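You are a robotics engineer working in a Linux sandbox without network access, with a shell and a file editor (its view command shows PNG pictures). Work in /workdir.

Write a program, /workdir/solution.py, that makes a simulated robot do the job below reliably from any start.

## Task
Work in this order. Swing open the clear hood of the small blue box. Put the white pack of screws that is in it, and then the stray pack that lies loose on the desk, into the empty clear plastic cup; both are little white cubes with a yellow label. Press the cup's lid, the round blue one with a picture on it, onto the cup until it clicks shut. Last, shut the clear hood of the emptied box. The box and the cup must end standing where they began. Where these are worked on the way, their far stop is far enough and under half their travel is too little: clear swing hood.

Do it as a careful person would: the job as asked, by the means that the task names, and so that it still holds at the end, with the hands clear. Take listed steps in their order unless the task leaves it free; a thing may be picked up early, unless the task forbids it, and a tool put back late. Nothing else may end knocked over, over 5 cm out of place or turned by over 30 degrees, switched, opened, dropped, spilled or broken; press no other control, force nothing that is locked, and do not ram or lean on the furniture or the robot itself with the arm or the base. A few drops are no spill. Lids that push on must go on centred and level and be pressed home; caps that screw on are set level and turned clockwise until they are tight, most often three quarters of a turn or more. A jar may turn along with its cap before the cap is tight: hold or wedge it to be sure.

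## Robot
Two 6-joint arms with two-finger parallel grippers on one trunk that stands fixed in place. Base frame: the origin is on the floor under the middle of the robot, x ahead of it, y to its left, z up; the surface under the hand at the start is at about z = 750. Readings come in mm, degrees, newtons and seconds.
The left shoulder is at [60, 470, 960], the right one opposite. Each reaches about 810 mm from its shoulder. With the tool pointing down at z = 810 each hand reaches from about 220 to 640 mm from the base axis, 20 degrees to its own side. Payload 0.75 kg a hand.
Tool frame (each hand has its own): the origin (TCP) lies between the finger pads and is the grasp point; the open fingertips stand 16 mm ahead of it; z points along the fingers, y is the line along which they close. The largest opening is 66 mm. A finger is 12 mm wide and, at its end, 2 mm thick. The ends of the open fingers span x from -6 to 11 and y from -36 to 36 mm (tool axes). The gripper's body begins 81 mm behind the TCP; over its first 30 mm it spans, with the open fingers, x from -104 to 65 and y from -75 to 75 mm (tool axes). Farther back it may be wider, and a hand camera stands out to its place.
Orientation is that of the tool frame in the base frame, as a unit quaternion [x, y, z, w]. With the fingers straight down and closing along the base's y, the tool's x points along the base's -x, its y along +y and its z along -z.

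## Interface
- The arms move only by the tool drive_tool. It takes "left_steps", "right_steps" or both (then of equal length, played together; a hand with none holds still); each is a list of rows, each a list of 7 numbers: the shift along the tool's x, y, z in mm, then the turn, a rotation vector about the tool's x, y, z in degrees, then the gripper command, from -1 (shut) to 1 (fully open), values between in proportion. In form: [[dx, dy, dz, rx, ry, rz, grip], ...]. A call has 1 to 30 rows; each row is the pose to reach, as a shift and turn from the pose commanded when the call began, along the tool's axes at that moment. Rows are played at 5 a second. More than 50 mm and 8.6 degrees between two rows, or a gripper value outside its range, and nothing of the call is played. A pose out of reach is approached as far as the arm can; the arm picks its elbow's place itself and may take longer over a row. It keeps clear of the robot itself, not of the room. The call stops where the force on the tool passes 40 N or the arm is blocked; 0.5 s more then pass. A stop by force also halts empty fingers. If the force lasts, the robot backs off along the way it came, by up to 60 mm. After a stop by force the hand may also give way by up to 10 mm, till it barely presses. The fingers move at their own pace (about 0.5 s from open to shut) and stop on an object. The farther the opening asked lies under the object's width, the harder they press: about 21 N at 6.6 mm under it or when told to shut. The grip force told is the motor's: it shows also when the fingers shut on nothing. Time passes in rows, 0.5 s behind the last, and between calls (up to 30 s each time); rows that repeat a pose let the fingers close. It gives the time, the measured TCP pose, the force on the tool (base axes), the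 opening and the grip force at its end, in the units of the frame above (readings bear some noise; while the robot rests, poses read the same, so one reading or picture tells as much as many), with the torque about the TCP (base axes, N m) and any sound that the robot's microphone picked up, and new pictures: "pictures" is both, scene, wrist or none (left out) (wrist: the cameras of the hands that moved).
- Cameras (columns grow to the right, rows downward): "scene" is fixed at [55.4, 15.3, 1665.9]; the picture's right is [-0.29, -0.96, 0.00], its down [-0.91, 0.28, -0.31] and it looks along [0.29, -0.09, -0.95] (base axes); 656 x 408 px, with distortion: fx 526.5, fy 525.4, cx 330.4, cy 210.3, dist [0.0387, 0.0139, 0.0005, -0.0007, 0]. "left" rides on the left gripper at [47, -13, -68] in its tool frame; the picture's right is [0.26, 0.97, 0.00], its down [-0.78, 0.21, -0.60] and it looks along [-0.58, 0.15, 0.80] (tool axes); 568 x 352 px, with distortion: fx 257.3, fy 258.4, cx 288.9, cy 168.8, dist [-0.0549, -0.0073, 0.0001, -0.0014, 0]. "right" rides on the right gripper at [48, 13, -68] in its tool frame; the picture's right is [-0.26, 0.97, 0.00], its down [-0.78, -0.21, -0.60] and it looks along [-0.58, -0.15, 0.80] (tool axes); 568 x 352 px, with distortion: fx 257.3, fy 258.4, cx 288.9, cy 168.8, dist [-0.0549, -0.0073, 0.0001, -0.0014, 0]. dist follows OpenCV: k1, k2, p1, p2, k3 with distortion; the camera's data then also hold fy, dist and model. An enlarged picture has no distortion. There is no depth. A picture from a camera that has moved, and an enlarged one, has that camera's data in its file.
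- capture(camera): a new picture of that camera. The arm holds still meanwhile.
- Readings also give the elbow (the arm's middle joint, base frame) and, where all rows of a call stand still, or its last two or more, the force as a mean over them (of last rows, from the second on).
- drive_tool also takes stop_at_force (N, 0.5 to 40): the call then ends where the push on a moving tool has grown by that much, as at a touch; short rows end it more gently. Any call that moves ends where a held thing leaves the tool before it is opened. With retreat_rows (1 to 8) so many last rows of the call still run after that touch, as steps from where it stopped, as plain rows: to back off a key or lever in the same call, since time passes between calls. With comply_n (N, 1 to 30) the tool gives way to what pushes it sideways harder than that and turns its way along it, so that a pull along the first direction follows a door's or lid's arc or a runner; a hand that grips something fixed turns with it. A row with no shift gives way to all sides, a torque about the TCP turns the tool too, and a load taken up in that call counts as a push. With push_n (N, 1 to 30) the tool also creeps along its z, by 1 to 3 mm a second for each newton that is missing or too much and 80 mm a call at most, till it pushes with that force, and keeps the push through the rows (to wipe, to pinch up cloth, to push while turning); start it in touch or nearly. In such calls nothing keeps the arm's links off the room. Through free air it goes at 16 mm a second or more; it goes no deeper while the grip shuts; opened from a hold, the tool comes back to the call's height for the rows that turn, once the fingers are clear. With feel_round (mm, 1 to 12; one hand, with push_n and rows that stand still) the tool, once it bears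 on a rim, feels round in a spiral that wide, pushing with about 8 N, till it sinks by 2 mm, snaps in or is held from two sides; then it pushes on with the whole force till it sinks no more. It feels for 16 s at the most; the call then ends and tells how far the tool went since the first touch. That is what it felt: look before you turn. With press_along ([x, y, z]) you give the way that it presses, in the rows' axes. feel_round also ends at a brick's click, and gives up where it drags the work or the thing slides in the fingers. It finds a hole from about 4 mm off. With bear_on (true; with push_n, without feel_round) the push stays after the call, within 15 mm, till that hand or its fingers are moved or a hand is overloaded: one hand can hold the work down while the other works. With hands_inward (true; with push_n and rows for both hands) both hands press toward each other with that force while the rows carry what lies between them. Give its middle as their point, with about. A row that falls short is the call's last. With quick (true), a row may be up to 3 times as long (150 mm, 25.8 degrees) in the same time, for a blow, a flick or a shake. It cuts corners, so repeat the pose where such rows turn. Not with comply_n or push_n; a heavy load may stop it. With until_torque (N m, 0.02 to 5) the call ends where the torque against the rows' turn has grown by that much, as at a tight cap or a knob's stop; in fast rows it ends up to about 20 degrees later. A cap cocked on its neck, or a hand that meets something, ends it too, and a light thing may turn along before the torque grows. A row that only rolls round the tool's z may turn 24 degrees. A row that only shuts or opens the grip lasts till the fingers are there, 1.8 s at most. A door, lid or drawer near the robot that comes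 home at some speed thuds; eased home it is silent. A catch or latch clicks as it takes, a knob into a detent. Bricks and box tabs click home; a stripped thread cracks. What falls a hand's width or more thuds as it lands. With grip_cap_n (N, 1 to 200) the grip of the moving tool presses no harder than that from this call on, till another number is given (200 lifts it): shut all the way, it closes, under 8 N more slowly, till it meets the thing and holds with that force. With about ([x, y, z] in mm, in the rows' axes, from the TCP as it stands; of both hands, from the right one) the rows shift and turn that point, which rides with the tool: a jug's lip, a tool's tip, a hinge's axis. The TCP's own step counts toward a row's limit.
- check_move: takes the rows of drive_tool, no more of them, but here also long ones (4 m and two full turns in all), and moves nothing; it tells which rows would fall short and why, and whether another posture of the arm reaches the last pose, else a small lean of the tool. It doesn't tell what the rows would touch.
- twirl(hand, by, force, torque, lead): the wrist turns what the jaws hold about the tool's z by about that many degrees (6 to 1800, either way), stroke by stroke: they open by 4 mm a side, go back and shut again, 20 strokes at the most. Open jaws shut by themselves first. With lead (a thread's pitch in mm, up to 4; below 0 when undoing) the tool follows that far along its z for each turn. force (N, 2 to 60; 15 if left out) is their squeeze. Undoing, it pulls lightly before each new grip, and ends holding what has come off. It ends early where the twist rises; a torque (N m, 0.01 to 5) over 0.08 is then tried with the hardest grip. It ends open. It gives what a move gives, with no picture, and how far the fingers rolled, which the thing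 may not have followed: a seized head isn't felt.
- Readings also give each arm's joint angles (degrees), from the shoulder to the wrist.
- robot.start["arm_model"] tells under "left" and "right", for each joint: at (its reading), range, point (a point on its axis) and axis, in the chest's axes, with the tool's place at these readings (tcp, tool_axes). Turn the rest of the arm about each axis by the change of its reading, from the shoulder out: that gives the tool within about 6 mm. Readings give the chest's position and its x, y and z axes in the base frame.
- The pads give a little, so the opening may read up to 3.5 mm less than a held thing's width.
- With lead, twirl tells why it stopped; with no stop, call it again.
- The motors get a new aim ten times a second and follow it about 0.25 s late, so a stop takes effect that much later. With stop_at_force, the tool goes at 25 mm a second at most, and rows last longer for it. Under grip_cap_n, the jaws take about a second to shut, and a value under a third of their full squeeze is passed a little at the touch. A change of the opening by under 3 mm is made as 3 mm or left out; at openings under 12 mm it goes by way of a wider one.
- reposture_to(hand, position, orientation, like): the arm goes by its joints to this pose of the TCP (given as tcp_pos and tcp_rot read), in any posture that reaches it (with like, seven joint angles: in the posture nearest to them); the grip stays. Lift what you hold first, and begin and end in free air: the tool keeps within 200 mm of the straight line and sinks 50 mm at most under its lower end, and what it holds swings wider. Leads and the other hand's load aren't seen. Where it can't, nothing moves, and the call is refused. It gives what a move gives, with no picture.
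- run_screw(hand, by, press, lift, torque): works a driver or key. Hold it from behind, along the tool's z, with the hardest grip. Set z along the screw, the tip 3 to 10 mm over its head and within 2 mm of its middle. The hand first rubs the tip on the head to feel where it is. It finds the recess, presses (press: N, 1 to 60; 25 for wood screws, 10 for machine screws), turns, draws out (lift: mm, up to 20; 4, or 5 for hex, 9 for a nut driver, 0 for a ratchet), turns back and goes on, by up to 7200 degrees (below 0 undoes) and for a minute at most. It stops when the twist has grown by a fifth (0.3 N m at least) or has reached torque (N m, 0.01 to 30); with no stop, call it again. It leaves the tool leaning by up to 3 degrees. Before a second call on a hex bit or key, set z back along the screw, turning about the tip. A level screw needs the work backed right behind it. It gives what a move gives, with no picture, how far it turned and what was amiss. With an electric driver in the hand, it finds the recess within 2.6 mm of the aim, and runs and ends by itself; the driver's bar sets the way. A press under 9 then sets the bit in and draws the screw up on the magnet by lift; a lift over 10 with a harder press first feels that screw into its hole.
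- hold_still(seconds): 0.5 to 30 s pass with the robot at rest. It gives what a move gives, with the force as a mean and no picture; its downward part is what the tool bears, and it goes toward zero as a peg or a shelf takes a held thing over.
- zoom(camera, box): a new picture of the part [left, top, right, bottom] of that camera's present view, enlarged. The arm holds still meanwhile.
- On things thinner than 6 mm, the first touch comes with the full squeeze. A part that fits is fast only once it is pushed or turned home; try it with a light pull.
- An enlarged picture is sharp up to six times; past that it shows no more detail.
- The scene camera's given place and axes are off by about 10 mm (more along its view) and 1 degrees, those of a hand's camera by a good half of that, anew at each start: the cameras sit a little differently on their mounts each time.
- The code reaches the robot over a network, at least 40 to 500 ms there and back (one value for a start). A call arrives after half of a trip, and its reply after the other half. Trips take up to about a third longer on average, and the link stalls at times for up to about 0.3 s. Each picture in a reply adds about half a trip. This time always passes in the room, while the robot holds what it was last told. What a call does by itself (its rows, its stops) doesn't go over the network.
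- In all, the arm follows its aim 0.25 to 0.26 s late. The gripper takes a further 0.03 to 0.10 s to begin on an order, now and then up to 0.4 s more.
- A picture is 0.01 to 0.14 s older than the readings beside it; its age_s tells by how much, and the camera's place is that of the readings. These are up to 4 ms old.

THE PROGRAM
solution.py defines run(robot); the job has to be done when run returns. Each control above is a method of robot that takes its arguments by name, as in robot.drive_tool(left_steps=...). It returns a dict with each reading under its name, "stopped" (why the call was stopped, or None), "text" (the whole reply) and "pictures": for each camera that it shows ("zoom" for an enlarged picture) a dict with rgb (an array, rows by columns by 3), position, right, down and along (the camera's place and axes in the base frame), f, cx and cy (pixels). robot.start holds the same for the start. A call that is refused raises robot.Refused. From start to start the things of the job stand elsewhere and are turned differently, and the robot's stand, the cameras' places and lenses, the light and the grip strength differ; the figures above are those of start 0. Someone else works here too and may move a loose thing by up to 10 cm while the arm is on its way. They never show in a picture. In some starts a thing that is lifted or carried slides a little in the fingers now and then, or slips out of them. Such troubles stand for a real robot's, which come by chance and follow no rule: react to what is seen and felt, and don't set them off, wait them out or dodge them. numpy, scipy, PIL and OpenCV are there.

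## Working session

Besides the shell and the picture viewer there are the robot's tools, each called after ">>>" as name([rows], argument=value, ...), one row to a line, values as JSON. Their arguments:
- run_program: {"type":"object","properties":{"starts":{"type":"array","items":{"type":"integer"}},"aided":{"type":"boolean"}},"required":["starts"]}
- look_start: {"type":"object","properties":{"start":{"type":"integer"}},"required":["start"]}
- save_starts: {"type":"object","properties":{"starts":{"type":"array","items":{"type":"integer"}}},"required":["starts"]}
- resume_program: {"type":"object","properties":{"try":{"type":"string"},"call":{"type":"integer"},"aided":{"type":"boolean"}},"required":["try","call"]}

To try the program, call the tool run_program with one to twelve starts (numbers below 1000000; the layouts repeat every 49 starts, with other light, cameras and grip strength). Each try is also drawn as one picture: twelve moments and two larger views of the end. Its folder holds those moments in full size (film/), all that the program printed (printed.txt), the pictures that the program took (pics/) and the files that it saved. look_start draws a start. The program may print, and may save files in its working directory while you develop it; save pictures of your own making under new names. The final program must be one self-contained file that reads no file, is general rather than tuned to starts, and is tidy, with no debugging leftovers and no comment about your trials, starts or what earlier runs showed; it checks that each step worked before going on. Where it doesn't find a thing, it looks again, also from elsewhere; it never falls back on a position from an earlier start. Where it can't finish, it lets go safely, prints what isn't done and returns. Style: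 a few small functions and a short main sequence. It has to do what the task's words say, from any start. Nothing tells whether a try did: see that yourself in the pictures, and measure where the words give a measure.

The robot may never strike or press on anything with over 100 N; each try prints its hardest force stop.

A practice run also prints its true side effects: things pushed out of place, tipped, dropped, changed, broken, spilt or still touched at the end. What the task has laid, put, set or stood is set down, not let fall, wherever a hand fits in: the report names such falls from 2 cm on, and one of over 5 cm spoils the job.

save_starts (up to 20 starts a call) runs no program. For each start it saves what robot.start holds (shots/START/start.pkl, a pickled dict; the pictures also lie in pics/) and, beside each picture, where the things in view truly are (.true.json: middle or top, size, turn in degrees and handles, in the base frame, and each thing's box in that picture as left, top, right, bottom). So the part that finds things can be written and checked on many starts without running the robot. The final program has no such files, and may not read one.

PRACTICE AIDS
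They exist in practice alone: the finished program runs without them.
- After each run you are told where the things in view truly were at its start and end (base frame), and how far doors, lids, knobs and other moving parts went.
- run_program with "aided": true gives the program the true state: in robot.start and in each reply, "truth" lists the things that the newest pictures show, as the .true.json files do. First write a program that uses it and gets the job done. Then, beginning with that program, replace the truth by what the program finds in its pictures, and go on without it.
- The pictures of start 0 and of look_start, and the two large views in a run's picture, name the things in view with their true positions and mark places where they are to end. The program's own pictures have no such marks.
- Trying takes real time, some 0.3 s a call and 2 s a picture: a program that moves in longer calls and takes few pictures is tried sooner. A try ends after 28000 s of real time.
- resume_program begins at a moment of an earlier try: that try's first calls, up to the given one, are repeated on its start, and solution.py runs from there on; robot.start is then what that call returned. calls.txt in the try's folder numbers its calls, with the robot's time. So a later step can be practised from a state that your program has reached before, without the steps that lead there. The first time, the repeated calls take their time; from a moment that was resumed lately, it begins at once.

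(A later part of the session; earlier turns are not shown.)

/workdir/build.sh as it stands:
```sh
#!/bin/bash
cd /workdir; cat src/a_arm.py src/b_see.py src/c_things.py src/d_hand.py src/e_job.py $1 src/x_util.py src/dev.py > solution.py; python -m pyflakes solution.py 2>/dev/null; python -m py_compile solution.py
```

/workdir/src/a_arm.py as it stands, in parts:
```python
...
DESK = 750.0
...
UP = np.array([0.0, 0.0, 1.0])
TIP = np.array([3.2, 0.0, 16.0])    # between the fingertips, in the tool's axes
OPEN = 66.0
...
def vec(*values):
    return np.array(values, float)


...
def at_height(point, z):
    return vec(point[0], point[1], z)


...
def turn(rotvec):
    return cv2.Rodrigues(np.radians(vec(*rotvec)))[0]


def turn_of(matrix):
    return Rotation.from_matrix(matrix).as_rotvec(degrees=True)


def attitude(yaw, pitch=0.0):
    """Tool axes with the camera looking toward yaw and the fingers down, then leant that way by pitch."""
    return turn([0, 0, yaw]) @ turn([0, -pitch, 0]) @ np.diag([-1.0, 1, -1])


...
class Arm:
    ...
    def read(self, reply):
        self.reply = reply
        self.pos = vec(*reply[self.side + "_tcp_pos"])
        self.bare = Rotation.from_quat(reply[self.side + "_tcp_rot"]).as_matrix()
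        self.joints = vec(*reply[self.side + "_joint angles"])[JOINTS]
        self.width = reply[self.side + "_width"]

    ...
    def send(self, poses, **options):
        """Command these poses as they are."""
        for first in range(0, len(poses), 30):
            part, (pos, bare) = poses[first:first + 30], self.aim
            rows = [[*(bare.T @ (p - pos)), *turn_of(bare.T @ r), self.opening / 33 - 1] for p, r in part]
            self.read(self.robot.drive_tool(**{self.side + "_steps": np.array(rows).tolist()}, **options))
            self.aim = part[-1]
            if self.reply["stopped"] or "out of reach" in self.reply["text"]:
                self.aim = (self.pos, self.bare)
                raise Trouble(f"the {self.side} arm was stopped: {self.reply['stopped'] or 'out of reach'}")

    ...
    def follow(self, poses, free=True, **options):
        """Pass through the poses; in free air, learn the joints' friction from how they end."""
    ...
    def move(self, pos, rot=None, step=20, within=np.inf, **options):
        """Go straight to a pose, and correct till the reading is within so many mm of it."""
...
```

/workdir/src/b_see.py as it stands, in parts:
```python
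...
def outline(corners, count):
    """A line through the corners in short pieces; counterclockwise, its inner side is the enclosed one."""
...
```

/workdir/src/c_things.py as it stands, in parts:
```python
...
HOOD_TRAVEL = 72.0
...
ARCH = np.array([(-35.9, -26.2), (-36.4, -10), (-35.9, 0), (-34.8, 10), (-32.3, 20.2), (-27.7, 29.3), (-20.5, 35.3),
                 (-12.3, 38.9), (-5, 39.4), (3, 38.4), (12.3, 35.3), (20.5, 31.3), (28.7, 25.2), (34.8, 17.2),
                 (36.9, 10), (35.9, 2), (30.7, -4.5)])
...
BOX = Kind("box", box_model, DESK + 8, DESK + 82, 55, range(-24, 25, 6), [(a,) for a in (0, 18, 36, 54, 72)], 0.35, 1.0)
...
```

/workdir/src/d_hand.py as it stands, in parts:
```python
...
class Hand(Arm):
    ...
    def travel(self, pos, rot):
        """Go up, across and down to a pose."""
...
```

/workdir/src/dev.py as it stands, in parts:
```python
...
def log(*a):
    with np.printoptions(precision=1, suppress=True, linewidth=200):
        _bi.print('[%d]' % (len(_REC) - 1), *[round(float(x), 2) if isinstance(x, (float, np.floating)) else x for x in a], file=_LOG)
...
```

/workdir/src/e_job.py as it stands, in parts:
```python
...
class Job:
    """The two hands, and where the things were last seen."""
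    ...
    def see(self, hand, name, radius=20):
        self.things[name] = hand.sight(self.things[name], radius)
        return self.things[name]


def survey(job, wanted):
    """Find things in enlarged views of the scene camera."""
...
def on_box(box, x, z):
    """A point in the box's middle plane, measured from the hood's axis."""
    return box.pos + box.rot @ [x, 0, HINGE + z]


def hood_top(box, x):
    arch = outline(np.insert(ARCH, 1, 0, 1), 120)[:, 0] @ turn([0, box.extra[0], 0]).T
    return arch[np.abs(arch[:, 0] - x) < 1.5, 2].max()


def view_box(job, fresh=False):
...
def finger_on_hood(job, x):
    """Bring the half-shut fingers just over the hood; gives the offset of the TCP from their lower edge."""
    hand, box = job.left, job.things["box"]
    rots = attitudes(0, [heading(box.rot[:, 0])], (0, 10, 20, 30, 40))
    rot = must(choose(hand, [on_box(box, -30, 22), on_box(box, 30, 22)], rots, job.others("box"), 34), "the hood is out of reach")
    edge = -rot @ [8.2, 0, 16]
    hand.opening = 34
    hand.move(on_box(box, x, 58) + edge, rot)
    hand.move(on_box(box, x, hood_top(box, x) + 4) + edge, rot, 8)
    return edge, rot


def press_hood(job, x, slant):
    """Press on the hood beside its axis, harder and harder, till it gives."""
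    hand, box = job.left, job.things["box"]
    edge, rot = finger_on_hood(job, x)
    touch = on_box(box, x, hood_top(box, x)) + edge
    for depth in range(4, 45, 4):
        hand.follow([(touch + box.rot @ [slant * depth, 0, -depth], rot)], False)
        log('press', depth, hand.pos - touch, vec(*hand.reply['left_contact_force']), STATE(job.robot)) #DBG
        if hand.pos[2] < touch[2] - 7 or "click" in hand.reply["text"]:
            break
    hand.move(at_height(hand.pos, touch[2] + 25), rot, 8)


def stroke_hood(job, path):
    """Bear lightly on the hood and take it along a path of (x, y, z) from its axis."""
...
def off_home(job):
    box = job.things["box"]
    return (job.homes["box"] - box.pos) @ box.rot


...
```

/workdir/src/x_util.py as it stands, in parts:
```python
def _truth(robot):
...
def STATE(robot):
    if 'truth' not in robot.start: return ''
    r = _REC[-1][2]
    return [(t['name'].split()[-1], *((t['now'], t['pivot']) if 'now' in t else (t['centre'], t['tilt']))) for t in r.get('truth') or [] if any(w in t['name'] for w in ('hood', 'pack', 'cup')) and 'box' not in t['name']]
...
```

```bash
cd /workdir; cut -c1-230 runs/012_start13/log.txt; echo; cut -c1-250 runs/012_start23/log.txt | grep -v "left move" | head -50
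```

```text
[1] left move [260.   82.5 980. ] err [ 1.2  0.5 -0.5] [ 0.1 -0.3  0.1] F [ 1.2 -2.1  6. ] w 65.9
[2] left move [ 260.   440.1 1039.9] err [-2.5  0.5  2. ] [-1.2 -0.5  0. ] F [ 2.2 -0.2 -8.4] w 65.9
[3] right move [ 300.  -180.8  980. ] err [ 0.4 -0.9  1.6] [-0.1  0.1 -0. ] F [2.3 1.6 6.8] w 65.9
[4] right move [ 300.  -599.9 1039.9] err [-0.5  0.2 -3.9] [0.9 0.4 0.2] F [-9.2  6.5 -7.6] w 65.9
[13] survey box [510.5  51.4 758.1] [12.4 13.4 14.2 15.2 19.6 22.2 60.7 63.4] TRUE err [-11.5 -23.6] -0.0
[13] survey lid [ 470.9 -269.9  866.4] [ 8.4  9.2 10.4 12.5 13.1 19.9 80.9 81.3] TRUE err [ -9.1 -19.9] 
[13] survey stray [ 310.4 -249.5  771.9] [36.9 37.6 38.3 38.8 41.6 42.  47.6 85.7] TRUE err [ -9.6 -22.5] 
[13] survey cup [ 415.  -133.   839.3] [15.9 17.6 20.4 22.4 24.3 32.1 69.9 70.5] TRUE err [ -9. -21.] 
[14] left move [257.5  51.4 980. ] err [-0.3 -0.7  2.8] [-0.3 -0.2  0.2] F [-9.  18.9 -5.3] w 65.9
[15] left move [401.5  51.4 930. ] err [-3.6 -0.9 -1.2] [ 0.1  0.4 -0.7] F [-12.   17.4  -0.3] w 65.9
[16] left move [401.5  51.4 882.3] err [-1.9 -0.8 -1.5] [ 0.   0.4 -0.2] F [ 1.6 -4.2  6.4] w 65.9
[16] left mount 6 [ 8.3 -0.2 -4.6] 0.79
[17] left sight box [526.3  70.8 759.2] [ 3.8  0.2 -7.2] [9.2] 0.58
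[17]    -> [526.1  63.6 758.1] skew [ 3.2  0.  -1.1] TRUE err [  4.1 -11.4] -0.0
[18] left move [399.6  50.6 930. ] err [ 1.9 -0.2 -5.3] [0.3 0.1 0.4] F [ 2.5 -2.6 -8.5] w 65.9
[19] left move [456.3  63.6 930. ] err [ 0.4 -0.4 -0.5] [-0.1  0.1  0.1] F [-12.1  15.4  -0.5] w 65.9
[20] left move [456.3  63.6 854.1] err [0.6 0.  0.6] [-0.  -0.1  0.3] F [ 3.5 -3.8  6.1] w 65.9
[20] left mount 8 [ 7.8 -0.3 -4.8] 0.78
[21] left sight box [524.6  73.7 758.5] [ 0.9  0.2 -7.4] [14.8] 0.55
[21]    -> [523.8  80.3 758.9] skew [ 0.5 -0.2 -7.4] TRUE err [1.8 5.3] -0.0
[22] left move [508.9  80.5 864.8] err [-3.  -0.9  0.6] [-0.1 -0.1 -0.1] F [-15.4  15.5   1.6] w 33.9
[23] left move [508.9  80.5 849.2] err [-1.3  1.6 -3.3] [0.3 0.5 0.4] F [ 1.2 -2.7  5.3] w 33.9
[24] stroke [(-14, 0, np.float64(38.41160119440597)), (np.float64(28.727300834121145), np.float64(0.0), 34)] [29.6 -5.7 35.3] [-20.4  16.7   7.3] [('hood', -0.0, [567.0, 68.0, 788.0]), ('screws', [561.0, 68.0, 765.0], 0), ('cup', 
[25] left move [552.5  74.6 867.1] err [ 1.3 -0.3 -5.3] [0.1 0.3 0.2] F [-1.6  2.6 -9.3] w 33.9
[26] left move [553.8  74.3 930. ] err [ 0.  -0.1 -6.1] [0.5 0.6 0.1] F [-1.9  2.4 -8.2] w 65.9
[27] left move [469.1  80.3 930. ] err [ 1.4 -0.2  0.4] [-0.1 -0.2 -0. ] F [ 17.9 -19.7  -1.1] w 65.9

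[3] right move [ 300.  -244.2  980. ] err [-0.1 -0.9  1.8] [ 0.3 -0.3  0.1] F [12.1  9.5  2.6] w 66.0
[4] right move [ 300.  -600.1 1040. ] err [-1.2  1.  -2.1] [ 0.9 -0.   0.1] F [-9.3  5.6 -7.2] w 66.0
[13] survey box [457.4  90.  757.5] [12.2 17.1 18.4 24.8 27.9 41.4 67.3 67.5] TRUE err [-14.6  15. ] -0.0
[13] survey lid [ 418.4 -232.8  865.6] [ 9.8 14.9 15.2 17.6 18.1 19.6 85.5 85.9] TRUE err [-11.6  17.2] 
[13] survey stray [ 281.9 -331.4  771.6] [20.7 27.2 35.7 43.1 54.6 63.3 84.9 85. ] TRUE err [-10.1  17.6] 
[13] survey cup [ 289.  -167.9  839.5] [19.4 22.1 23.5 26.1 32.  34.2 37.7 63.1] TRUE err [-11.   16.1] 
[16] left mount 6 [-3.9  2.7 -1.4] 0.77
[17] left sight box [467.6  72.  757.4] [-2.   1.8  2.6] [2.5] 0.62
[17]    -> [471.8  76.8 759. ] skew [-1.8 -1.5 -0. ] TRUE err [-0.2  1.8] -0.0
[20] left mount 8 [-3.8  2.8 -1.5] 0.77
[21] left sight box [471.8  75.3 757.8] [-0.9 -0.2  2.8] [1.4] 0.65
[21]    -> [471.1  76.  757.5] skew [-2.4 -1.2  1.5] TRUE err [-0.9  1. ] -0.0
[24] press 4 [ 1.8 -0.7 -3.3] [ 2.7 -3.5  5.4] [('hood', 0.0, [466.0, 74.0, 788.0]), ('screws', [461.0, 74.0, 765.0], 0), ('cup', [300.0, -184.0, 795.0], 0), ('screws', [292.0, -349.0, 761.0], 0)]
[25] press 8 [ 3.1  0.  -8.6] [ 3.2 -3.7  6.7] [('hood', 0.0, [462.0, 74.0, 788.0]), ('screws', [456.0, 74.0, 765.0], 0), ('cup', [300.0, -184.0, 795.0], 0), ('screws', [292.0, -349.0, 761.0], 0)]
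[30] left sight box [460.2  75.1 757.4] [-0.1  0.2  1.5] [-1.1] 0.67
[30]    -> [460.5  75.3 757.5] skew [-2.5 -1.4  1.5] TRUE err [-1.5  1.3] -0.0
[33] press 4 [ 3.  -0.4 -4.5] [-6.6  6.8  3.3] [('hood', -0.0, [455.0, 73.0, 788.0]), ('screws', [451.0, 73.0, 765.0], 0), ('cup', [300.0, -184.0, 795.0], 0), ('screws', [292.0, -349.0, 761.0], 0)]
[34] press 8 [ 2.4 -0.5 -7.6] [ 2.8 -2.7  5.3] [('hood', 0.0, [452.0, 73.0, 788.0]), ('screws', [447.0, 73.0, 765.0], 0), ('cup', [300.0, -184.0, 795.0], 0), ('screws', [292.0, -349.0, 761.0], 0)]
[39] left sight box [450.3  73.  758.4] [0.  0.4 1.7] [-4.4] 0.6
[39]    -> [451.1  73.  758.4] skew [-2.5 -1.8  1.5] TRUE err [-0.9 -0. ] -0.0
[42] press 4 [ 0.9 -0.5  1.2] [-8.4  6.1  8.7] [('hood', 0.1, [452.0, 73.0, 788.0]), ('screws', [447.0, 73.0, 765.0], 0), ('cup', [300.0, -184.0, 795.0], 0), ('screws', [292.0, -349.0, 761.0], 0)]
[43] press 8 [ 2.2  1.9 -8.3] [-7.9  6.8  3.4] [('hood', 0.0, [442.0, 72.0, 788.0]), ('screws', [438.0, 72.0, 765.0], 0), ('cup', [300.0, -184.0, 795.0], 0), ('screws', [292.0, -349.0, 761.0], 0)]
[48] left sight box [441.3  71.8 759.1] [0.6 0.1 1.7] [-4.5] 0.63
[48]    -> [441.5  70.6 759.2] skew [-1.9 -1.8  1.5] TRUE err [-0.5 -1.4] -0.0
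[51] press 4 [ 2.8  0.4 -2.7] [ 3.3 -1.9  5.6] [('hood', -0.0, [441.0, 72.0, 788.0]), ('screws', [437.0, 72.0, 765.0], 0), ('cup', [300.0, -184.0, 795.0], 0), ('screws', [292.0, -349.0, 761.0], 0)]
[52] press 8 [ 3.6 -0.5 -6. ] [ 2.  -2.7  6.3] [('hood', -0.0, [438.0, 72.0, 788.0]), ('screws', [434.0, 72.0, 765.0], 0), ('cup', [300.0, -184.0, 795.0], 0), ('screws', [292.0, -349.0, 761.0], 0)]
[53] press 12 [ 5.3 -2.5 -9.3] [ 2.2 -2.2  3.5] [('hood', -0.0, [434.0, 71.0, 788.0]), ('screws', [430.0, 72.0, 765.0], 0), ('cup', [300.0, -184.0, 795.0], 0), ('screws', [292.0, -349.0, 761.0], 0)]
[58] left sight box [434.   70.  758.6] [-0.  -0.2  1.5] [-4.8] 0.63
[58]    -> [433.5  70.1 758.6] skew [-1.9 -1.6  1.5] TRUE err [-0.5 -0.9] -0.0
[61] press 4 [ 2.1 -0.5 -2.8] [-1.1  1.1  4.4] [('hood', -0.0, [431.0, 71.0, 788.0]), ('screws', [427.0, 71.0, 765.0], 0), ('cup', [300.0, -184.0, 795.0], 0), ('screws', [292.0, -349.0, 761.0], 0)]
[62] press 8 [ 2.5 -1.4 -5.6] [ 2.4 -1.9  5.6] [('hood', -0.0, [428.0, 71.0, 788.0]), ('screws', [425.0, 71.0, 765.0], 0), ('cup', [300.0, -184.0, 795.0], 0), ('screws', [292.0, -349.0, 761.0], 0)]
[63] press 12 [  3.3  -0.8 -11.1] [ 2.6 -3.8  5.8] [('hood', 0.0, [423.0, 71.0, 788.0]), ('screws', [420.0, 71.0, 765.0], 0), ('cup', [300.0, -184.0, 795.0], 0), ('screws', [292.0, -349.0, 761.0], 0)]
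[68] left sight box [422.1  69.6 758.4] [-0.1  0.1  1. ] [-4.] 0.65
[68]    -> [422.2  69.8 758.4] skew [-2.  -1.7  1.5] TRUE err [-0.8 -1.2] -0.0
[71] press 4 [ 1.4 -0.6  0.9] [ 7.8 -7.6 13.8] [('hood', 0.3, [423.0, 71.0, 788.0]), ('screws', [419.0, 71.0, 765.0], 0), ('cup', [300.0, -184.0, 795.0], 0), ('screws', [292.0, -349.0, 761.0], 0)]
[72] press 8 [ 4.2 -1.6  1.4] [-15.3  14.    7.4] [('hood', 0.2, [426.0, 69.0, 788.0]), ('screws', [422.0, 69.0, 765.0], 0), ('cup', [300.0, -184.0, 795.0], 0), ('screws', [292.0, -349.0, 761.0], 0)]
[73] press 12 [ 5.4 -2.2  1.4] [-14.5  12.6  11.1] [('hood', 0.2, [427.0, 69.0, 788.0]), ('screws', [423.0, 69.0, 765.0], 0), ('cup', [300.0, -184.0, 795.0], 0), ('screws', [292.0, -349.0, 761.0], 0)]
[74] press 16 [  6.6  -0.2 -11.2] [-0.6  0.6  5.7] [('hood', 0.0, [414.0, 65.0, 788.0]), ('screws', [413.0, 66.0, 765.0], 0), ('cup', [300.0, -184.0, 795.0], 0), ('screws', [292.0, -349.0, 761.0], 0)]
[79] left sight box [412.5  64.4 758.9] [0.2 0.9 4.3] [-5.3] 0.64
[79]    -> [414.3  64.1 759.1] skew [-1.8 -2.5  1.5] TRUE err [ 0.3 -1.9] -0.0
```

```bash
cd /workdir; sed -n 1,60p runs/010_start34/solution.py >/dev/null; grep -n "def run" -A32 runs/010_start34/solution.py | head -50; cut -c1-170 runs/010_start34/log.txt | head -30; cut -c1-170 runs/009_start23/log.txt | head -30
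```

```text
185:def run(robot):
186-    st=robot.start; S=st['pictures']['scene']
187-    L=Arm(robot,'left');R=Arm(robot,'right')
188-    R.move(vec(230,-350,1030))
189-    P0=P=vec(*tru(st,'clear swing hood')[0]['pivot'])
190-    o=attitude(0,20); c=o@[5.5,0,16]
191-    L.move(P+[-70,0,110],o,pictures='wrist')
192-    L.grip(34)
193-    o=attitude(0,0); c=o@[5.5,0,16]
194-    for rep in range(2):
195-        L.move(P+[18,0,50]-c,o,within=2,pictures='wrist'); info(L,P0)
196-        L.follow(L.line(P+[18,0,32]-c,o,5),free=False,pictures='wrist'); info(L,P0)
197-        for k in range(1,10):
198-            L.send([(L.aim[0]-[0,0,4],L.aim[1])]*2,pictures='wrist'); Q=info(L,P0)
199-            if L.pos[2]-16<P[2]+22 or L.force[2]>32: break
200-        P=Q
201-        L.follow(L.line(at_height(L.pos,865),o,8),free=False)
202-    L.move(P+[-70,0,110],attitude(0,0),pictures='wrist'); info(L,P0)
203-
204-
205-# ---- practice wrapper
206-import pickle as _pickle, io as _io, traceback as _tb, builtins as _bi
207-_run = run
208-_REC = []
209-_LOG = _io.StringIO()
210-def log(*a):
211-    with np.printoptions(precision=1, suppress=True, linewidth=200):
212-        _bi.print('[%d]' % (len(_REC) - 1), *[round(float(x), 2) if isinstance(x, (float, np.floating)) else x for x in a], file=_LOG)
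213-def _pack(r):
214-    r = dict(r)
215-    r['pictures'] = {c: {**p, 'rgb': cv2.imencode('.png', np.ascontiguousarray(p['rgb']), [cv2.IMWRITE_PNG_COMPRESSION, 1])[1]} for c, p in (r.get('pictures') or {}).items()}
216-    return r
217-class _Proxy:
--
230:def run(robot):
231-    try:
232-        _run(_Proxy(robot))
233-    except Exception:
234-        print(_tb.format_exc()[-700:])
235-    finally:
236-        _pickle.dump([(n, k, _pack(r)) for n, k, r in _REC], open('rec.pkl', 'wb'))
237-        open('log.txt', 'w').write(_LOG.getvalue())
[1] right move 0 [ 230. -350. 1030.] err [-0.6 -0.9  2.6] [ 0.9 -0.7  0.1] F [7.9 7.2 6.1]
[2] left move 0 [352. 125. 898.] err [0.7 0.  2.3] [-0.4 -0.   0.1] F [ 1.4 -1.9  6.3]
[4] left move 0 [445.5 125.  854. ] err [-1.   0.5 -0.3] [-0.3  0.2  0. ] F [-18.3  14.3   0.1]
[4] lag [ 1.7 -0.3 -4.5] c [16.9  0.4 49.7] F [-18.3  14.3   0.1] hood (-0.0, array([0., 0., 0.])) (-90.0, 0)
[5] lag [ -4.    2.1 -13.2] c [18.5 -0.3 34.6] F [ 5.3 -4.4 13. ] hood (0.2, array([0., 0., 0.])) (-90.0, 0)
[6] lag [ -4.3   2.4 -17.1] c [18.8 -0.7 34.5] F [ 4.3 -3.6 17.2] hood (0.3, array([0., 0., 0.])) (-90.0, 0)
[7] lag [-4.2  1.5 -9.7] c [18.7  0.4 23.1] F [ 4.8 -2.5  6. ] hood (30.8, array([-16.,   1.,   0.])) (-88.0, 0)
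[8] lag [-4.3  1.5 -9.1] c [18.8  0.4 18.5] F [ 3.9 -2.2  5.9] hood (33.7, array([-19.,   1.,   0.])) (-89.0, 0)
[10] left move 0 [426.5 126.  854. ] err [-0.9  0.4 -3.9] [ 0.6  0.5 -0.1] F [ 18.3 -16.4  -3.4]
[11] left move 1 [426.5 126.  854. ] err [-0.8  0.1 -2.3] [0.2 0.1 0.1] F [ 15.6 -16.   -3.3]
[12] left move 2 [426.5 126.  854. ] err [ 2.3 -2.8  2.2] [-0.5 -0.6  0. ] F [ 4.1 -5.  -6.4]
[13] left move 3 [426.5 126.  854. ] err [-1.   0.7  0.3] [ 0.   0.2 -0.1] F [ 16.1 -14.5  -4.5]
[13] lag [ 1.   1.1 12.8] c [-2.1  1.7 50.3] F [ 16.1 -14.5  -4.5] hood (33.7, array([-20.,   1.,   0.])) (-89.0, 0)
[14] lag [-2.5  2.9 -8.9] c [ 0.3  1.7 30.4] F [ 2.5 -1.7  5.9] hood (51.4, array([-28.,   1.,   0.])) (-89.0, 0)
[15] lag [-2.8  3.1 -9.4] c [ 0.6  1.4 26.9] F [ 3.7 -2.9  6.5] hood (58.8, array([-31.,   0.,   0.])) (-88.0, 0)
[16] lag [-2.5  3.3 -9. ] c [ 0.3  1.2 22.5] F [ 2.3 -2.2  5.8] hood (65.3, array([-35.,   0.,   0.])) (-88.0, 0)
[17] lag [-2.7  3.4 -9.5] c [ 0.5  1.1 19. ] F [ 3.8 -2.8  5.4] hood (67.6, array([-38.,   0.,   0.])) (-88.0, 0)
[19] left move 0 [314. 125. 898.] err [-0.3 -0.7  2.6] [-0.5 -0.7  0.1] F [ 12.6 -14.9  -0.6]
[19] lag [ 0.  -0.3  8.7] c [-113.6   -0.8   96.5] F [ 12.6 -14.9  -0.6] hood (67.7, array([-39.,   0.,   0.])) (-88.0, 0)
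[1] right move 0 [ 230. -350. 1030.] err [-1.4 -1.2  1.4] [ 0.7 -1.   0.1] F [9.5 9.7 4.1]
[2] left move 0 [402.  75. 898.] err [-0.2  1.1  0. ] [ 0.2  0.3 -0.1] F [-1.1  1.8  4.2]
[4] left move 0 [471.7  75.  854.9] err [ 0.2 -2.5  1.7] [-0.4 -0.1  0.1] F [-13.   14.1   0.5]
[5] left move 1 [471.7  75.  854.9] err [-0.1  0.4 -1.1] [ 0.1  0.2 -0.3] F [ 13.9 -15.7  -2.5]
[5] lag [ 3.   0.  12.2] c [-0.2  0.4 48.9] F [ 13.9 -15.7  -2.5] hood (-0.0, array([0., 0., 0.])) (-90.0, 0)
[6] lag [ -2.4   5.4 -18.3] c [ 0.9 -5.1 40.9] F [-0.4 -0.8 11.5] hood (0.0, array([0., 0., 0.])) (-90.0, 0)
[7] lag [  1.3   7.8 -15.6] c [ 5.9 -6.6 40.4] F [-14.5  12.9   8.3] hood (0.1, array([5., 0., 0.])) (-89.0, 0)
[8] lag [  0.1   8.5 -17.6] c [13.4 -7.4 40.6] F [-14.3  13.    8.4] hood (0.1, array([11.,  0.,  0.])) (-87.0, 0)
[9] lag [  0.4   8.8 -20.2] c [19.2 -7.6 40.4] F [-13.   11.5  10. ] hood (0.1, array([16.,  1.,  0.])) (-85.0, 0)
[10] lag [  1.6  11.2 -24. ] c [ 23.7 -10.   40.4] F [-14.7  10.7  12.2] hood (0.1, array([20.,  1.,  0.])) (-85.0, 0)
[12] left move 0 [491.7  76.  854.9] err [-1.6  0.3 -5.2] [0.2 0.5 0. ] F [ 17.8 -19.5  -2.6]
[13] left move 1 [491.7  76.  854.9] err [ 1.4 -0.3 -1.5] [-0.1 -0.3 -0. ] F [  9.2 -11.8  -4.9]
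[14] left move 2 [491.7  76.  854.9] err [ 0.1 -0.9 -1.4] [-0.5  0.2  0. ] F [ 6.4 -7.7 -6.4]
[14] lag [ 3.  -1.  20.5] c [20.  -0.  48.6] F [ 6.4 -7.7 -6.4] hood (-0.0, array([22.,  1.,  0.])) (-85.0, 0)
[15] lag [ -3.6   3.2 -17.4] c [22.3 -1.9 40. ] F [ 5.4 -4.9 14.2] hood (0.0, array([24., -1.,  0.])) (-85.0, 0)
[16] lag [  1.1   6.3 -15.4] c [26.2 -2.7 40.1] F [-15.2  13.5   7.7] hood (0.0, array([28., -2.,  0.])) (-85.0, 0)
[17] lag [  0.1   7.5 -17.2] c [33.7 -3.8 40.1] F [-15.8  13.3   8.9] hood (0.0, array([35., -3.,  0.])) (-85.0, 0)
[18] lag [ -0.1   8.6 -19.7] c [39.9 -5.1 39.8] F [-15.8  13.1   9.1] hood (0.0, array([41., -4.,  0.])) (-85.0, 0)
[20] left move 0 [512.7  71.  854.9] err [ 0.7 -2.1 -0.6] [-0.2 -0.  -0. ] F [-1.3  1.   4.2]
[21] left move 1 [512.7  71.  854.9] err [ 1.9 -0.3 -0.7] [-0.1  0.1  0.1] F [-4.2  3.8 -6.1]
[22] left move 2 [512.7  71.  854.9] err [ 0.  -1.7 -0.7] [ 0.2 -0.1  0. ] F [ 17.1 -17.2  -2.4]
[22] lag [ 0.5  0.5 16. ] c [41.  -5.6 49.3] F [ 17.1 -17.2  -2.4] hood (-0.0, array([42., -4.,  0.])) (-85.0, 0)
[23] lag [ -2.3   7.4 -18.6] c [43.3 -7.4 40.2] F [  7.5 -10.4  15.5] hood (0.1, array([44., -5.,  0.])) (-85.0, 0)
[24] lag [ -0.4   6.8 -13.1] c [49.3 -8.3 40.1] F [-4.3  2.5  8. ] hood (0.0, array([50., -7.,  0.])) (-84.0, 0)
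[25] lag [  2.    6.8 -14.9] c [53.3 -8.3 40.2] F [-17.8  15.2   7.1] hood (0.0, array([54., -7.,  0.])) (-84.0, 0)
[26] lag [  0.2   7.5 -17.9] c [61.1 -8.9 40.3] F [-16.7  14.5   7.4] hood (0.0, array([62., -8.,  0.])) (-85.0, 0)
[28] left move 0 [533.7  67.  854.9] err [-0.4  1.6 -2.8] [0.1 0.2 0.4] F [-4.1  4.4  3.6]
[29] left move 1 [533.7  67.  854.9] err [-0.4  1.3  0.3] [0.1 0.2 0.2] F [-19.9  19.3  -0.9]
[29] lag [-0.2 -0.4 -3.1] c [61.5 -6.7 50.3] F [-19.9  19.3  -0.9] hood (-0.0, array([62., -6.,  0.])) (-85.0, 0)
[30] lag [ -2.4   3.4 -17.3] c [ 63.  -10.9  40.4] F [-3.3  3.  10.6] hood (0.0, array([64., -7.,  0.])) (-85.0, 0)
```

```bash
cd /workdir; python - <<'E'
s=open('src/a_arm.py').read()
old=s[s.index('        """Command these poses as they are."""'):s.index("            rows = [[")]
s=s.replace(old,'''        """Command these poses, with one more wherever two lie too far apart for a row."""
        steps = []
        for (before, axes), (pos, bare) in zip([self.aim] + poses, poses):
            twist = turn_of(bare @ axes.T)
            if np.linalg.norm(pos - before) > 48 or np.linalg.norm(twist) > 8.3:
                steps.append(((before + pos) / 2, turn(twist / 2) @ axes))
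            steps.append((pos, bare))
        for first in range(0, len(steps), 30):
            part, (pos, bare) = steps[first:first + 30], self.aim
''')
open('src/a_arm.py','w').write(s)
s=open('src/e_job.py').read()
s=s.replace("hand.move(on_box(box, x, hood_top(box, x) + 4) + edge, rot, 8)","hand.move(on_box(box, x, hood_top(box, x) + 4) + edge, rot, 6, within=2)")
s=s.replace("log('press', depth, hand.pos - touch,","log('press', x, depth, hand.pos - touch,").replace("vec(*hand.reply['left_contact_force']), STATE(job.robot))","vec(*hand.reply['left_contact_force']), STATE(job.robot)[:1])")
open('src/e_job.py','w').write(s)
E
cat > x4.py <<'E'


def run(robot):
    job = Job(robot)
    survey(job, {"box": BOX})
    def look(fresh=False):
        b = view_box(job, fresh)
        a = _truth(robot)['clear swing hood'][0]['now']
        log('ANGLE', b.extra, a)
        job.things['box'] = b._replace(extra=vec(a)); return job.things['box']
    box = look(True); job.homes['box'] = box.pos
    for x, slant in ((13, .3), (10, .3), (15, 0)):
        press_hood(job, x, slant); box = look()
        if box.extra[0] < 5: continue
        for k in range(2):
            angle = box.extra[0]
            if angle > 68: break
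            roll, (back, side, _) = 0.66 * (HOOD_TRAVEL - angle), off_home(job)
            start = -min(roll / 2, 14)
            stroke_hood(job, [(start, 0, hood_top(box, start)), (start + roll + max(back, 5), side, 34)]); box = look()
        for k in range(2):
            angle = box.extra[0]
            if angle < 25: break
            turns = np.radians(np.linspace(0.2, -0.4, 6) * angle)
            stroke_hood(job, [(38.5 * np.sin(a), 0, 38.5 * np.cos(a)) for a in turns]); box = look()
        press_hood(job, -26, -.3); box = look()
E
./build.sh x4.py
```

```text
(no output)
```

>>> run_program(starts=[13,23], aided=true)

```text
start 13: the program ran to its end; ended at 84 s after 41 calls; force stops 0; side effects: none; picture: runs/013_start13/film.png
truly, at the start (base frame, mm): clear swing hood middle [518.0, 75.0, 803.0], turned to -0.0 degrees (shut 0.0, open 72.0); sealed pack of screws middle [517.0, 75.0, 765.0], turned -90.0 degrees; clear water cup middle [424.0, -112.0, 795.0], turned 102.0 degrees; sealed pack of screws middle [320.0, -227.0, 761.0], turned -13.0 degrees; blue cup lid middle [480.0, -250.0, 863.0], turned -90.0 degrees; white talc bottle middle [480.0, -250.0, 803.0], turned -90.0 degrees; blue bottle cap middle [588.0, 279.0, 1061.0], turned -50.0 degrees; blue swing-hood box middle [529.0, 75.0, 772.0], turned -90.0 degrees; large water bottle middle [588.0, 279.0, 907.0], turned -50.0 degrees; loudspeaker module middle [584.0, -168.0, 755.0], turned -87.0 degrees
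truly, at the end (base frame, mm): clear swing hood middle [553.0, 72.0, 804.0], turned to 25.8 degrees (shut 0.0, open 72.0); sealed pack of screws middle [546.0, 72.0, 765.0], turned -91.0 degrees; clear water cup middle [424.0, -112.0, 795.0], turned 102.0 degrees; sealed pack of screws middle [320.0, -227.0, 761.0], turned -13.0 degrees; blue swing-hood box middle [557.0, 72.0, 772.0], turned -91.0 degrees; red precision screwdriver middle [659.0, -46.0, 754.0], turned -131.0 degrees; large water bottle middle [588.0, 279.0, 907.0], turned -50.0 degrees; small black screwdriver middle [704.0, 43.0, 753.0], turned 58.0 degrees; blue pry stick middle [723.0, 15.0, 753.0], turned -120.0 degrees; clear tool bag middle [725.0, 19.0, 755.0]; loudspeaker module middle [584.0, -168.0, 755.0], turned -87.0 degrees; white phone battery middle [633.0, -146.0, 755.0], turned -87.0 degrees; opened grey phone middle [647.0, -145.0, 753.0], turned -87.0 degrees; blue bottle cap middle [588.0, 279.0, 1061.0], turned -50.0 degrees; steel wristwatch middle [782.0, 62.0, 899.0], turned -62.0 degrees; blue cup lid middle [480.0, -250.0, 863.0], turned -90.0 degrees
truly, parts that move: clear swing hood turns from 0 (shut) to 72 (open) degrees: -0 at the start, -0 to 26.8 on the way, 25.8 at the end; watch bracelet end turns from 0 (shut) to 100 (open) degrees: -0 at the start, -0 to -0 on the way, -0 at the end
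troke_hood(job, [(start, 0, hood_top(box, start)), (start + roll + max(back, 5), side, 34)]); box = look()
                                                                                                         ~~~~^^
  File "solution.py", line 827, in look
    b = view_box(job, fresh)
  File "solution.py", line 598, in view_box
    box = job.see(hand, "box", 45 if fresh else 35)
  File "solution.py", line 522, in see
    self.things[name] = hand.sight(self.things[name], radius)
                        ~~~~~~~~~~^^^^^^^^^^^^^^^^^^^^^^^^^^^
  File "solution.py", line 485, in sight
    raise Trouble(f"the {thing.kind.name} is not where it was")
<run_path>.Trouble: the box is not where it was

start 23: the program ran to its end; ended at 80 s after 55 calls; force stops 0; side effects: none; picture: runs/013_start23/film.png
truly, at the start (base frame, mm): clear swing hood middle [468.0, 75.0, 803.0], turned to -0.0 degrees (shut 0.0, open 72.0); sealed pack of screws middle [467.0, 75.0, 765.0], turned -90.0 degrees; clear water cup middle [300.0, -184.0, 795.0], turned 178.0 degrees; sealed pack of screws middle [292.0, -349.0, 761.0], turned 48.0 degrees; blue cup lid middle [430.0, -250.0, 863.0], turned -90.0 degrees; white talc bottle middle [430.0, -250.0, 803.0], turned -90.0 degrees; blue bottle cap middle [538.0, 279.0, 1061.0], turned -50.0 degrees; blue swing-hood box middle [479.0, 75.0, 772.0], turned -90.0 degrees; large water bottle middle [538.0, 279.0, 907.0], turned -50.0 degrees; loudspeaker module middle [534.0, -168.0, 755.0], turned -87.0 degrees; used tissue wad middle [596.0, -201.0, 753.0]; white phone battery middle [583.0, -146.0, 755.0], turned -87.0 degrees; red precision screwdriver middle [609.0, -46.0, 754.0], turned -131.0 degrees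; opened grey phone middle [597.0, -145.0, 753.0], turned -87.0 degrees; short side strap middle [522.0, -459.0, 757.0]; green main board middle [616.0, -300.0, 755.0], turned 112.0 degrees
truly, at the end (base frame, mm): clear swing hood middle [420.0, 72.0, 803.0], turned to -0.0 degrees (shut 0.0, open 72.0); sealed pack of screws middle [423.0, 72.0, 765.0], turned -90.0 degrees; clear water cup middle [300.0, -184.0, 795.0], turned 178.0 degrees; sealed pack of screws middle [292.0, -349.0, 761.0], turned 48.0 degrees; blue swing-hood box middle [431.0, 72.0, 772.0], turned -91.0 degrees; large water bottle middle [538.0, 279.0, 907.0], turned -50.0 degrees; red precision screwdriver middle [609.0, -46.0, 754.0], turned -131.0 degrees; small black screwdriver middle [654.0, 43.0, 753.0], turned 58.0 degrees; blue pry stick middle [673.0, 15.0, 753.0], turned -120.0 degrees; clear tool bag middle [675.0, 19.0, 755.0]; loudspeaker module middle [534.0, -168.0, 755.0], turned -87.0 degrees; white phone battery middle [583.0, -146.0, 755.0], turned -87.0 degrees; blue bottle cap middle [538.0, 279.0, 1061.0], turned -50.0 degrees; steel wristwatch middle [732.0, 63.0, 899.0], turned -62.0 degrees; opened grey phone middle [597.0, -145.0, 753.0], turned -87.0 degrees; blue cup lid middle [430.0, -250.0, 863.0], turned -90.0 degrees
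truly, parts that move: clear swing hood turns from 0 (shut) to 72 (open) degrees: -0 at the start, -0 to 0.2 on the way, -0 at the end; warmer switch slides from 0 (shut) to 16 (open) mm: -0 at the start, -0 to -0 on the way, -0 at the end; watch bracelet end turns from 0 (shut) to 100 (open) degrees: -0 at the start, -0 to -0 on the way, -0 at the end
```

```bash
cd /workdir; for s in 13 23; do grep -E "press|stroke|ANGLE|SOUND|STOP" runs/013_start$s/log.txt | sed 's/np.float64//g; s/\(\.[0-9]\)[0-9]*/\1/g; s/stroke \[.*)\] \[\(.*\)\] \[\(.*\)\] \[(/stroke [\1] [\2] [(/' | cut -c1-150; echo; done
```

```text
[21] ANGLE [39.8] -0.0
[24] press 13 4 [ 1.1 -1.2 -1. ] [ 1.6 -2.5  7.8] [('hood', 0.1, [522.0, 75.0, 788.0])]
[25] press 13 8 [ 5.1 -1.3 -1.9] [-5.2  5.1  5.3] [('hood', 0.0, [522.0, 75.0, 788.0])]
[26] press 13 12 [ 6.4 -1.4 -3.1] [-16.1  17.9   4.9] [('hood', 0.1, [522.0, 75.0, 788.0])]
[27] press 13 16 [ 6.8 -3.3 -3.5] [-9.9  7.9 10.4] [('hood', 0.5, [522.0, 75.0, 788.0])]
[28] press 13 20 [  6.3  -1.8 -17. ] [-12.1  10.6   4.1] [('hood', 23.3, [507.0, 75.0, 788.0])]
[33] ANGLE [25.6] 24.6
[36] stroke [30.6 -4.  35.4] [-20.1  16.5   9.1] [('hood', 26.8, [550.0, 72.0, 788.0])]

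[21] ANGLE [1.1] -0.0
[24] press 13 4 [ 2.6 -1.7  0.5] [ 10.2 -12.   12. ] [('hood', 0.2, [472.0, 75.0, 788.0])]
[25] press 13 8 [ 3.9 -1.9  0.4] [-1.9 -0.3 11.5] [('hood', 0.1, [472.0, 75.0, 788.0])]
[26] press 13 12 [ 6.2 -0.6 -9.9] [-1.9  1.3  4.4] [('hood', 0.0, [461.0, 75.0, 788.0])]
[31] ANGLE [-1.2] 0.0
[34] press 10 4 [ 1.8 -1.3  0.6] [ 2.2 -3.4  8.8] [('hood', 0.1, [461.0, 75.0, 788.0])]
[35] press 10 8 [ 3.  -1.5  0.2] [-15.2  14.3   8.7] [('hood', 0.1, [461.0, 75.0, 788.0])]
[36] press 10 12 [ 6.1 -2.3 -0.7] [-13.7  11.1   9.2] [('hood', 0.1, [461.0, 75.0, 788.0])]
[37] press 10 16 [ 7.3 -2.6 -1.2] [-7.2  5.8 12.3] [('hood', 0.2, [462.0, 75.0, 788.0])]
[38] press 10 20 [  8.4  -1.  -14.9] [-1.6  2.6  5.5] [('hood', 0.0, [446.0, 74.0, 788.0])]
[43] ANGLE [-3.6] -0.0
[46] press 15 4 [ 1.  -1.5  0.1] [ 5.7 -6.8 10.7] [('hood', 0.1, [445.0, 74.0, 788.0])]
[47] press 15 8 [ 1.9 -1.6  0. ] [ 1.1 -0.9 10.6] [('hood', 0.1, [445.0, 74.0, 788.0])]
[48] press 15 12 [ 2.6 -1.7 -0.3] [-0.1  0.7 13.6] [('hood', 0.2, [445.0, 74.0, 788.0])]
[49] press 15 16 [ 3.9 -2.9 -1.1] [-1.6  1.2 15.7] [('hood', 0.2, [445.0, 74.0, 788.0])]
[50] press 15 20 [  0.6  -0.2 -19.7] [ 1.  -0.5  4.5] [('hood', -0.0, [424.0, 72.0, 788.0])]
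[55] ANGLE [-3.1] -0.0
```

```bash
cd /workdir
cat > x4.py <<'E'


def side_on(box, lean):
    return box.rot @ turn([0, -lean, 0]) @ attitude(-90)

def view_box(job, fresh=False):
    hand, box = job.left, job.things["box"]
    hand.opening = OPEN
    for offset in ([-45, 0, 150], [-20, 0, 105])[not fresh:]:
        rot = side_on(box, 25)
        hand.travel(on_box(box, 0, -15) - rot @ offset, rot)
        box = job.see(hand, "box", 45 if fresh else 35)
    return box

def twist_hood(job, leans, depth):
    hand, box = job.left, job.things["box"]
    arch = outline(np.insert(ARCH, 1, 0, 1), 240)[:, 0] @ turn([0, box.extra[0] + leans[0], 0]).T
    level = max(v for v in np.arange(0, 35, 0.5) if np.ptp(arch[arch[:, 2] > v, 0]) > OPEN)
    chord = arch[arch[:, 2] > level, 0]
    seat = vec((chord.min() + chord.max()) / 2, 0, level)
    def pose(lean, gap, push):
        rot = side_on(box, lean)
        return on_box(box, 0, -push) + box.rot @ turn([0, -lean, 0]) @ (seat + gap * UP) - rot @ TIP, rot
    def info(t, p):
        log('twist', t, hand.pos - p[0], round(turn_of(hand.rot @ p[1].T)[1], 1), vec(*hand.reply['left_contact_force']), hand.width, STATE(job.robot)[:1])
    hand.move(*pose(leans[0], 32, 0))
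    hand.move(*pose(leans[0], 6, 0), 6); info('near', pose(leans[0], 0, 0))
    hand.follow([pose(leans[0], 0, d) for d in np.linspace(0, depth, 6)], False); info('press', pose(leans[0], 0, 0))
    for lean in np.linspace(*leans, 6)[1:]:
        hand.follow([pose(lean, 0, depth)], False); info(round(lean), pose(lean, 0, 0))
    hand.follow([pose(leans[1], 0, d) for d in np.linspace(depth, 0, 4)] + [pose(leans[1], g, 0) for g in (5, 10, 20, 32)], False); info('off', pose(leans[1], 0, 0))

def roll_hood(job, angles):
    hand, box = job.left, job.things["box"]
    rot = side_on(box, 25)
    arch = outline(np.insert(ARCH, 1, 0, 1), 240)[:, 0] @ turn([0, box.extra[0], 0]).T
    radius = np.interp(angles[0], np.degrees(np.arctan2(arch[:, 0], arch[:, 2])), np.linalg.norm(arch, axis=1))
    def pose(a, r): return on_box(box, r * np.sin(np.radians(a)), r * np.cos(np.radians(a))) - rot @ TIP, rot
    hand.opening = 0
    hand.move(*pose(angles[0], radius + 22))
    hand.move(*pose(angles[0], radius + 4), 6)
    for k in (0, 1, 2):
        A = np.linspace(*angles, 13)[4 * k:4 * k + 5]
        hand.follow([pose(a, radius - 5) for a in A], False)
        log('roll', round(A[-1]), hand.pos - pose(A[-1], radius)[0], vec(*hand.reply['left_contact_force']), STATE(job.robot)[:1])
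    hand.move(*pose(angles[1], radius + 20), 6)
    hand.move(at_height(hand.pos, DESK + 125))

def run(robot):
    job = Job(robot)
    survey(job, {"box": BOX})
    def look(fresh=False):
        b = view_box(job, fresh)
        a = _truth(robot)['clear swing hood'][0]['now']
        log('ANGLE', b.extra, a)
        job.things['box'] = b._replace(extra=vec(a)); return job.things['box']
    box = look(True); job.homes['box'] = box.pos
    for depth in (16, 26):
        twist_hood(job, (42, 20), depth); box = look()
        if box.extra[0] > 5: break
    for k in range(3):
        if box.extra[0] > 68: break
        roll_hood(job, (6, 6 + min(45, 80 - box.extra[0]))); box = look()
    for k in range(3):
        if box.extra[0] < 15: break
        roll_hood(job, (-8, -8 - min(42, box.extra[0]))); box = look()
    for depth in (16, 26):
        twist_hood(job, (20, 32 + box.extra[0]), depth); box = look()
        if box.extra[0] < 1: break
E
./build.sh x4.py
cat > lg.sh <<'E'
#!/bin/bash
# lg.sh run pattern width
for d in /workdir/runs/$1*; do echo "== $(basename $d)"; grep -E "$2" $d/log.txt | sed 's/np.float64//g; s/\(\.[0-9][0-9]\)[0-9]*/\1/g; s/  */ /g; s/\[ /[/g; s/\.0\([],]\)/\1/g' | cut -c1-${3:-160}; done
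E
chmod +x lg.sh
```

```text
(no output)
```

>>> run_program(starts=[23,21], aided=true)

```text
start 23: the program ran to its end; ended at 145 s after 94 calls; force stops 0; side effects: none; picture: runs/014_start23/film.png
truly, at the start (base frame, mm): clear swing hood middle [468.0, 75.0, 803.0], turned to -0.0 degrees (shut 0.0, open 72.0); sealed pack of screws middle [467.0, 75.0, 765.0], turned -90.0 degrees; clear water cup middle [300.0, -184.0, 795.0], turned 178.0 degrees; sealed pack of screws middle [292.0, -349.0, 761.0], turned 48.0 degrees; blue cup lid middle [430.0, -250.0, 863.0], turned -90.0 degrees; white talc bottle middle [430.0, -250.0, 803.0], turned -90.0 degrees; blue bottle cap middle [538.0, 279.0, 1061.0], turned -50.0 degrees; blue swing-hood box middle [479.0, 75.0, 772.0], turned -90.0 degrees; large water bottle middle [538.0, 279.0, 907.0], turned -50.0 degrees; loudspeaker module middle [534.0, -168.0, 755.0], turned -87.0 degrees; used tissue wad middle [596.0, -201.0, 753.0]; white phone battery middle [583.0, -146.0, 755.0], turned -87.0 degrees; red precision screwdriver middle [609.0, -46.0, 754.0], turned -131.0 degrees; opened grey phone middle [597.0, -145.0, 753.0], turned -87.0 degrees; short side strap middle [522.0, -459.0, 757.0]; green main board middle [616.0, -300.0, 755.0], turned 112.0 degrees
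truly, at the end (base frame, mm): clear swing hood middle [476.0, 72.0, 803.0], turned to -0.0 degrees (shut 0.0, open 72.0); sealed pack of screws middle [471.0, 73.0, 765.0], turned -91.0 degrees; clear water cup middle [300.0, -184.0, 795.0], turned 178.0 degrees; sealed pack of screws middle [292.0, -349.0, 761.0], turned 48.0 degrees; blue swing-hood box middle [487.0, 72.0, 772.0], turned -92.0 degrees; large water bottle middle [538.0, 279.0, 907.0], turned -50.0 degrees; red precision screwdriver middle [609.0, -46.0, 754.0], turned -131.0 degrees; small black screwdriver middle [654.0, 43.0, 753.0], turned 58.0 degrees; blue pry stick middle [673.0, 15.0, 753.0], turned -120.0 degrees; clear tool bag middle [675.0, 19.0, 755.0]; blue bottle cap middle [538.0, 279.0, 1061.0], turned -50.0 degrees; steel wristwatch middle [732.0, 63.0, 899.0], turned -62.0 degrees; loudspeaker module middle [534.0, -168.0, 755.0], turned -87.0 degrees; white phone battery middle [583.0, -146.0, 755.0], turned -87.0 degrees; opened grey phone middle [597.0, -145.0, 753.0], turned -87.0 degrees; watch bracelet end middle [760.0, 78.0, 897.0], turned to -0.0 degrees (shut 0.0, open 100.0)
truly, parts that move: clear swing hood turns from 0 (shut) to 72 (open) degrees: -0 at the start, -0 to 72 on the way, -0 at the end; warmer switch slides from 0 (shut) to 16 (open) mm: -0 at the start, -0 to -0 on the way, -0 at the end; watch bracelet end turns from 0 (shut) to 100 (open) degrees: -0 at the start, -0 to -0 on the way, -0 at the end

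start 21: the program ran to its end; ended at 59 s after 36 calls; force stops 0; side effects: hood box lid is still touched; hood box lid does not stay where it was left; picture: runs/014_start21/film.png
truly, at the start (base frame, mm): clear swing hood middle [518.0, 25.0, 803.0], turned to -0.0 degrees (shut 0.0, open 72.0); sealed pack of screws middle [517.0, 25.0, 765.0], turned -90.0 degrees; clear water cup middle [494.0, -132.0, 795.0], turned 92.0 degrees; sealed pack of screws middle [373.0, -368.0, 761.0], turned 169.0 degrees; blue cup lid middle [480.0, -300.0, 863.0], turned -90.0 degrees; white talc bottle middle [480.0, -300.0, 803.0], turned -90.0 degrees; large water bottle middle [588.0, 229.0, 907.0], turned -50.0 degrees; blue swing-hood box middle [529.0, 25.0, 772.0], turned -90.0 degrees; loudspeaker module middle [584.0, -218.0, 755.0], turned -87.0 degrees; short side strap middle [572.0, -509.0, 757.0]; used tissue wad middle [646.0, -251.0, 753.0]; white phone battery middle [633.0, -196.0, 755.0], turned -87.0 degrees; green main board middle [666.0, -350.0, 755.0], turned 112.0 degrees; black head mount plate middle [574.0, -544.0, 758.0], turned -86.0 degrees; opened grey phone middle [647.0, -195.0, 753.0], turned -87.0 degrees; red precision screwdriver middle [659.0, -96.0, 754.0], turned -131.0 degrees
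truly, at the end (base frame, mm): clear swing hood middle [527.0, 24.0, 802.0], turned to 41.6 degrees (shut 0.0, open 72.0); sealed pack of screws middle [514.0, 24.0, 765.0], turned -90.0 degrees; clear water cup middle [494.0, -132.0, 795.0], turned 92.0 degrees; sealed pack of screws middle [373.0, -368.0, 761.0], turned 169.0 degrees; blue swing-hood box middle [526.0, 24.0, 772.0], turned -90.0 degrees; red precision screwdriver middle [659.0, -96.0, 754.0], turned -131.0 degrees; small black screwdriver middle [704.0, -7.0, 753.0], turned 58.0 degrees; blue pry stick middle [723.0, -35.0, 753.0], turned -120.0 degrees; clear tool bag middle [725.0, -31.0, 755.0]; large water bottle middle [588.0, 229.0, 907.0], turned -50.0 degrees; steel wristwatch middle [782.0, 13.0, 899.0], turned -62.0 degrees; white phone battery middle [633.0, -196.0, 755.0], turned -87.0 degrees; opened grey phone middle [647.0, -195.0, 753.0], turned -87.0 degrees; loudspeaker module middle [584.0, -218.0, 755.0], turned -87.0 degrees; black back shell middle [754.0, -101.0, 754.0], turned -119.0 degrees; black main board middle [697.0, -192.0, 755.0], turned -87.0 degrees
truly, parts that move: clear swing hood turns from 0 (shut) to 72 (open) degrees: -0 at the start, -0 to 41.6 on the way, 41.6 at the end; watch bracelet end turns from 0 (shut) to 100 (open) degrees: -0 at the start, -0 to -0 on the way, -0 at the end
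oxy(robot))
    ~~~~^^^^^^^^^^^^^^^
  File "solution.py", line 883, in run
    roll_hood(job, (6, 6 + min(45, 80 - box.extra[0]))); box = look()
    ~~~~~~~~~^^^^^^^^^^^^^^^^^^^^^^^^^^^^^^^^^^^^^^^^^^
  File "solution.py", line 864, in roll_hood
    hand.follow([pose(a, radius - 5) for a in A], False)
    ~~~~~~~~~~~^^^^^^^^^^^^^^^^^^^^^^^^^^^^^^^^^^^^^^^^^
  File "solution.py", line 158, in follow
    self.send(commands + commands[-1:], **options)
    ~~~~~~~~~^^^^^^^^^^^^^^^^^^^^^^^^^^^^^^^^^^^^^
  File "solution.py", line 139, in send
    raise Trouble(f"the {self.side} arm was stopped: {self.reply['stopped'] or 'out of reach'}")
<run_path>.Trouble: the left arm was stopped: out of reach
```

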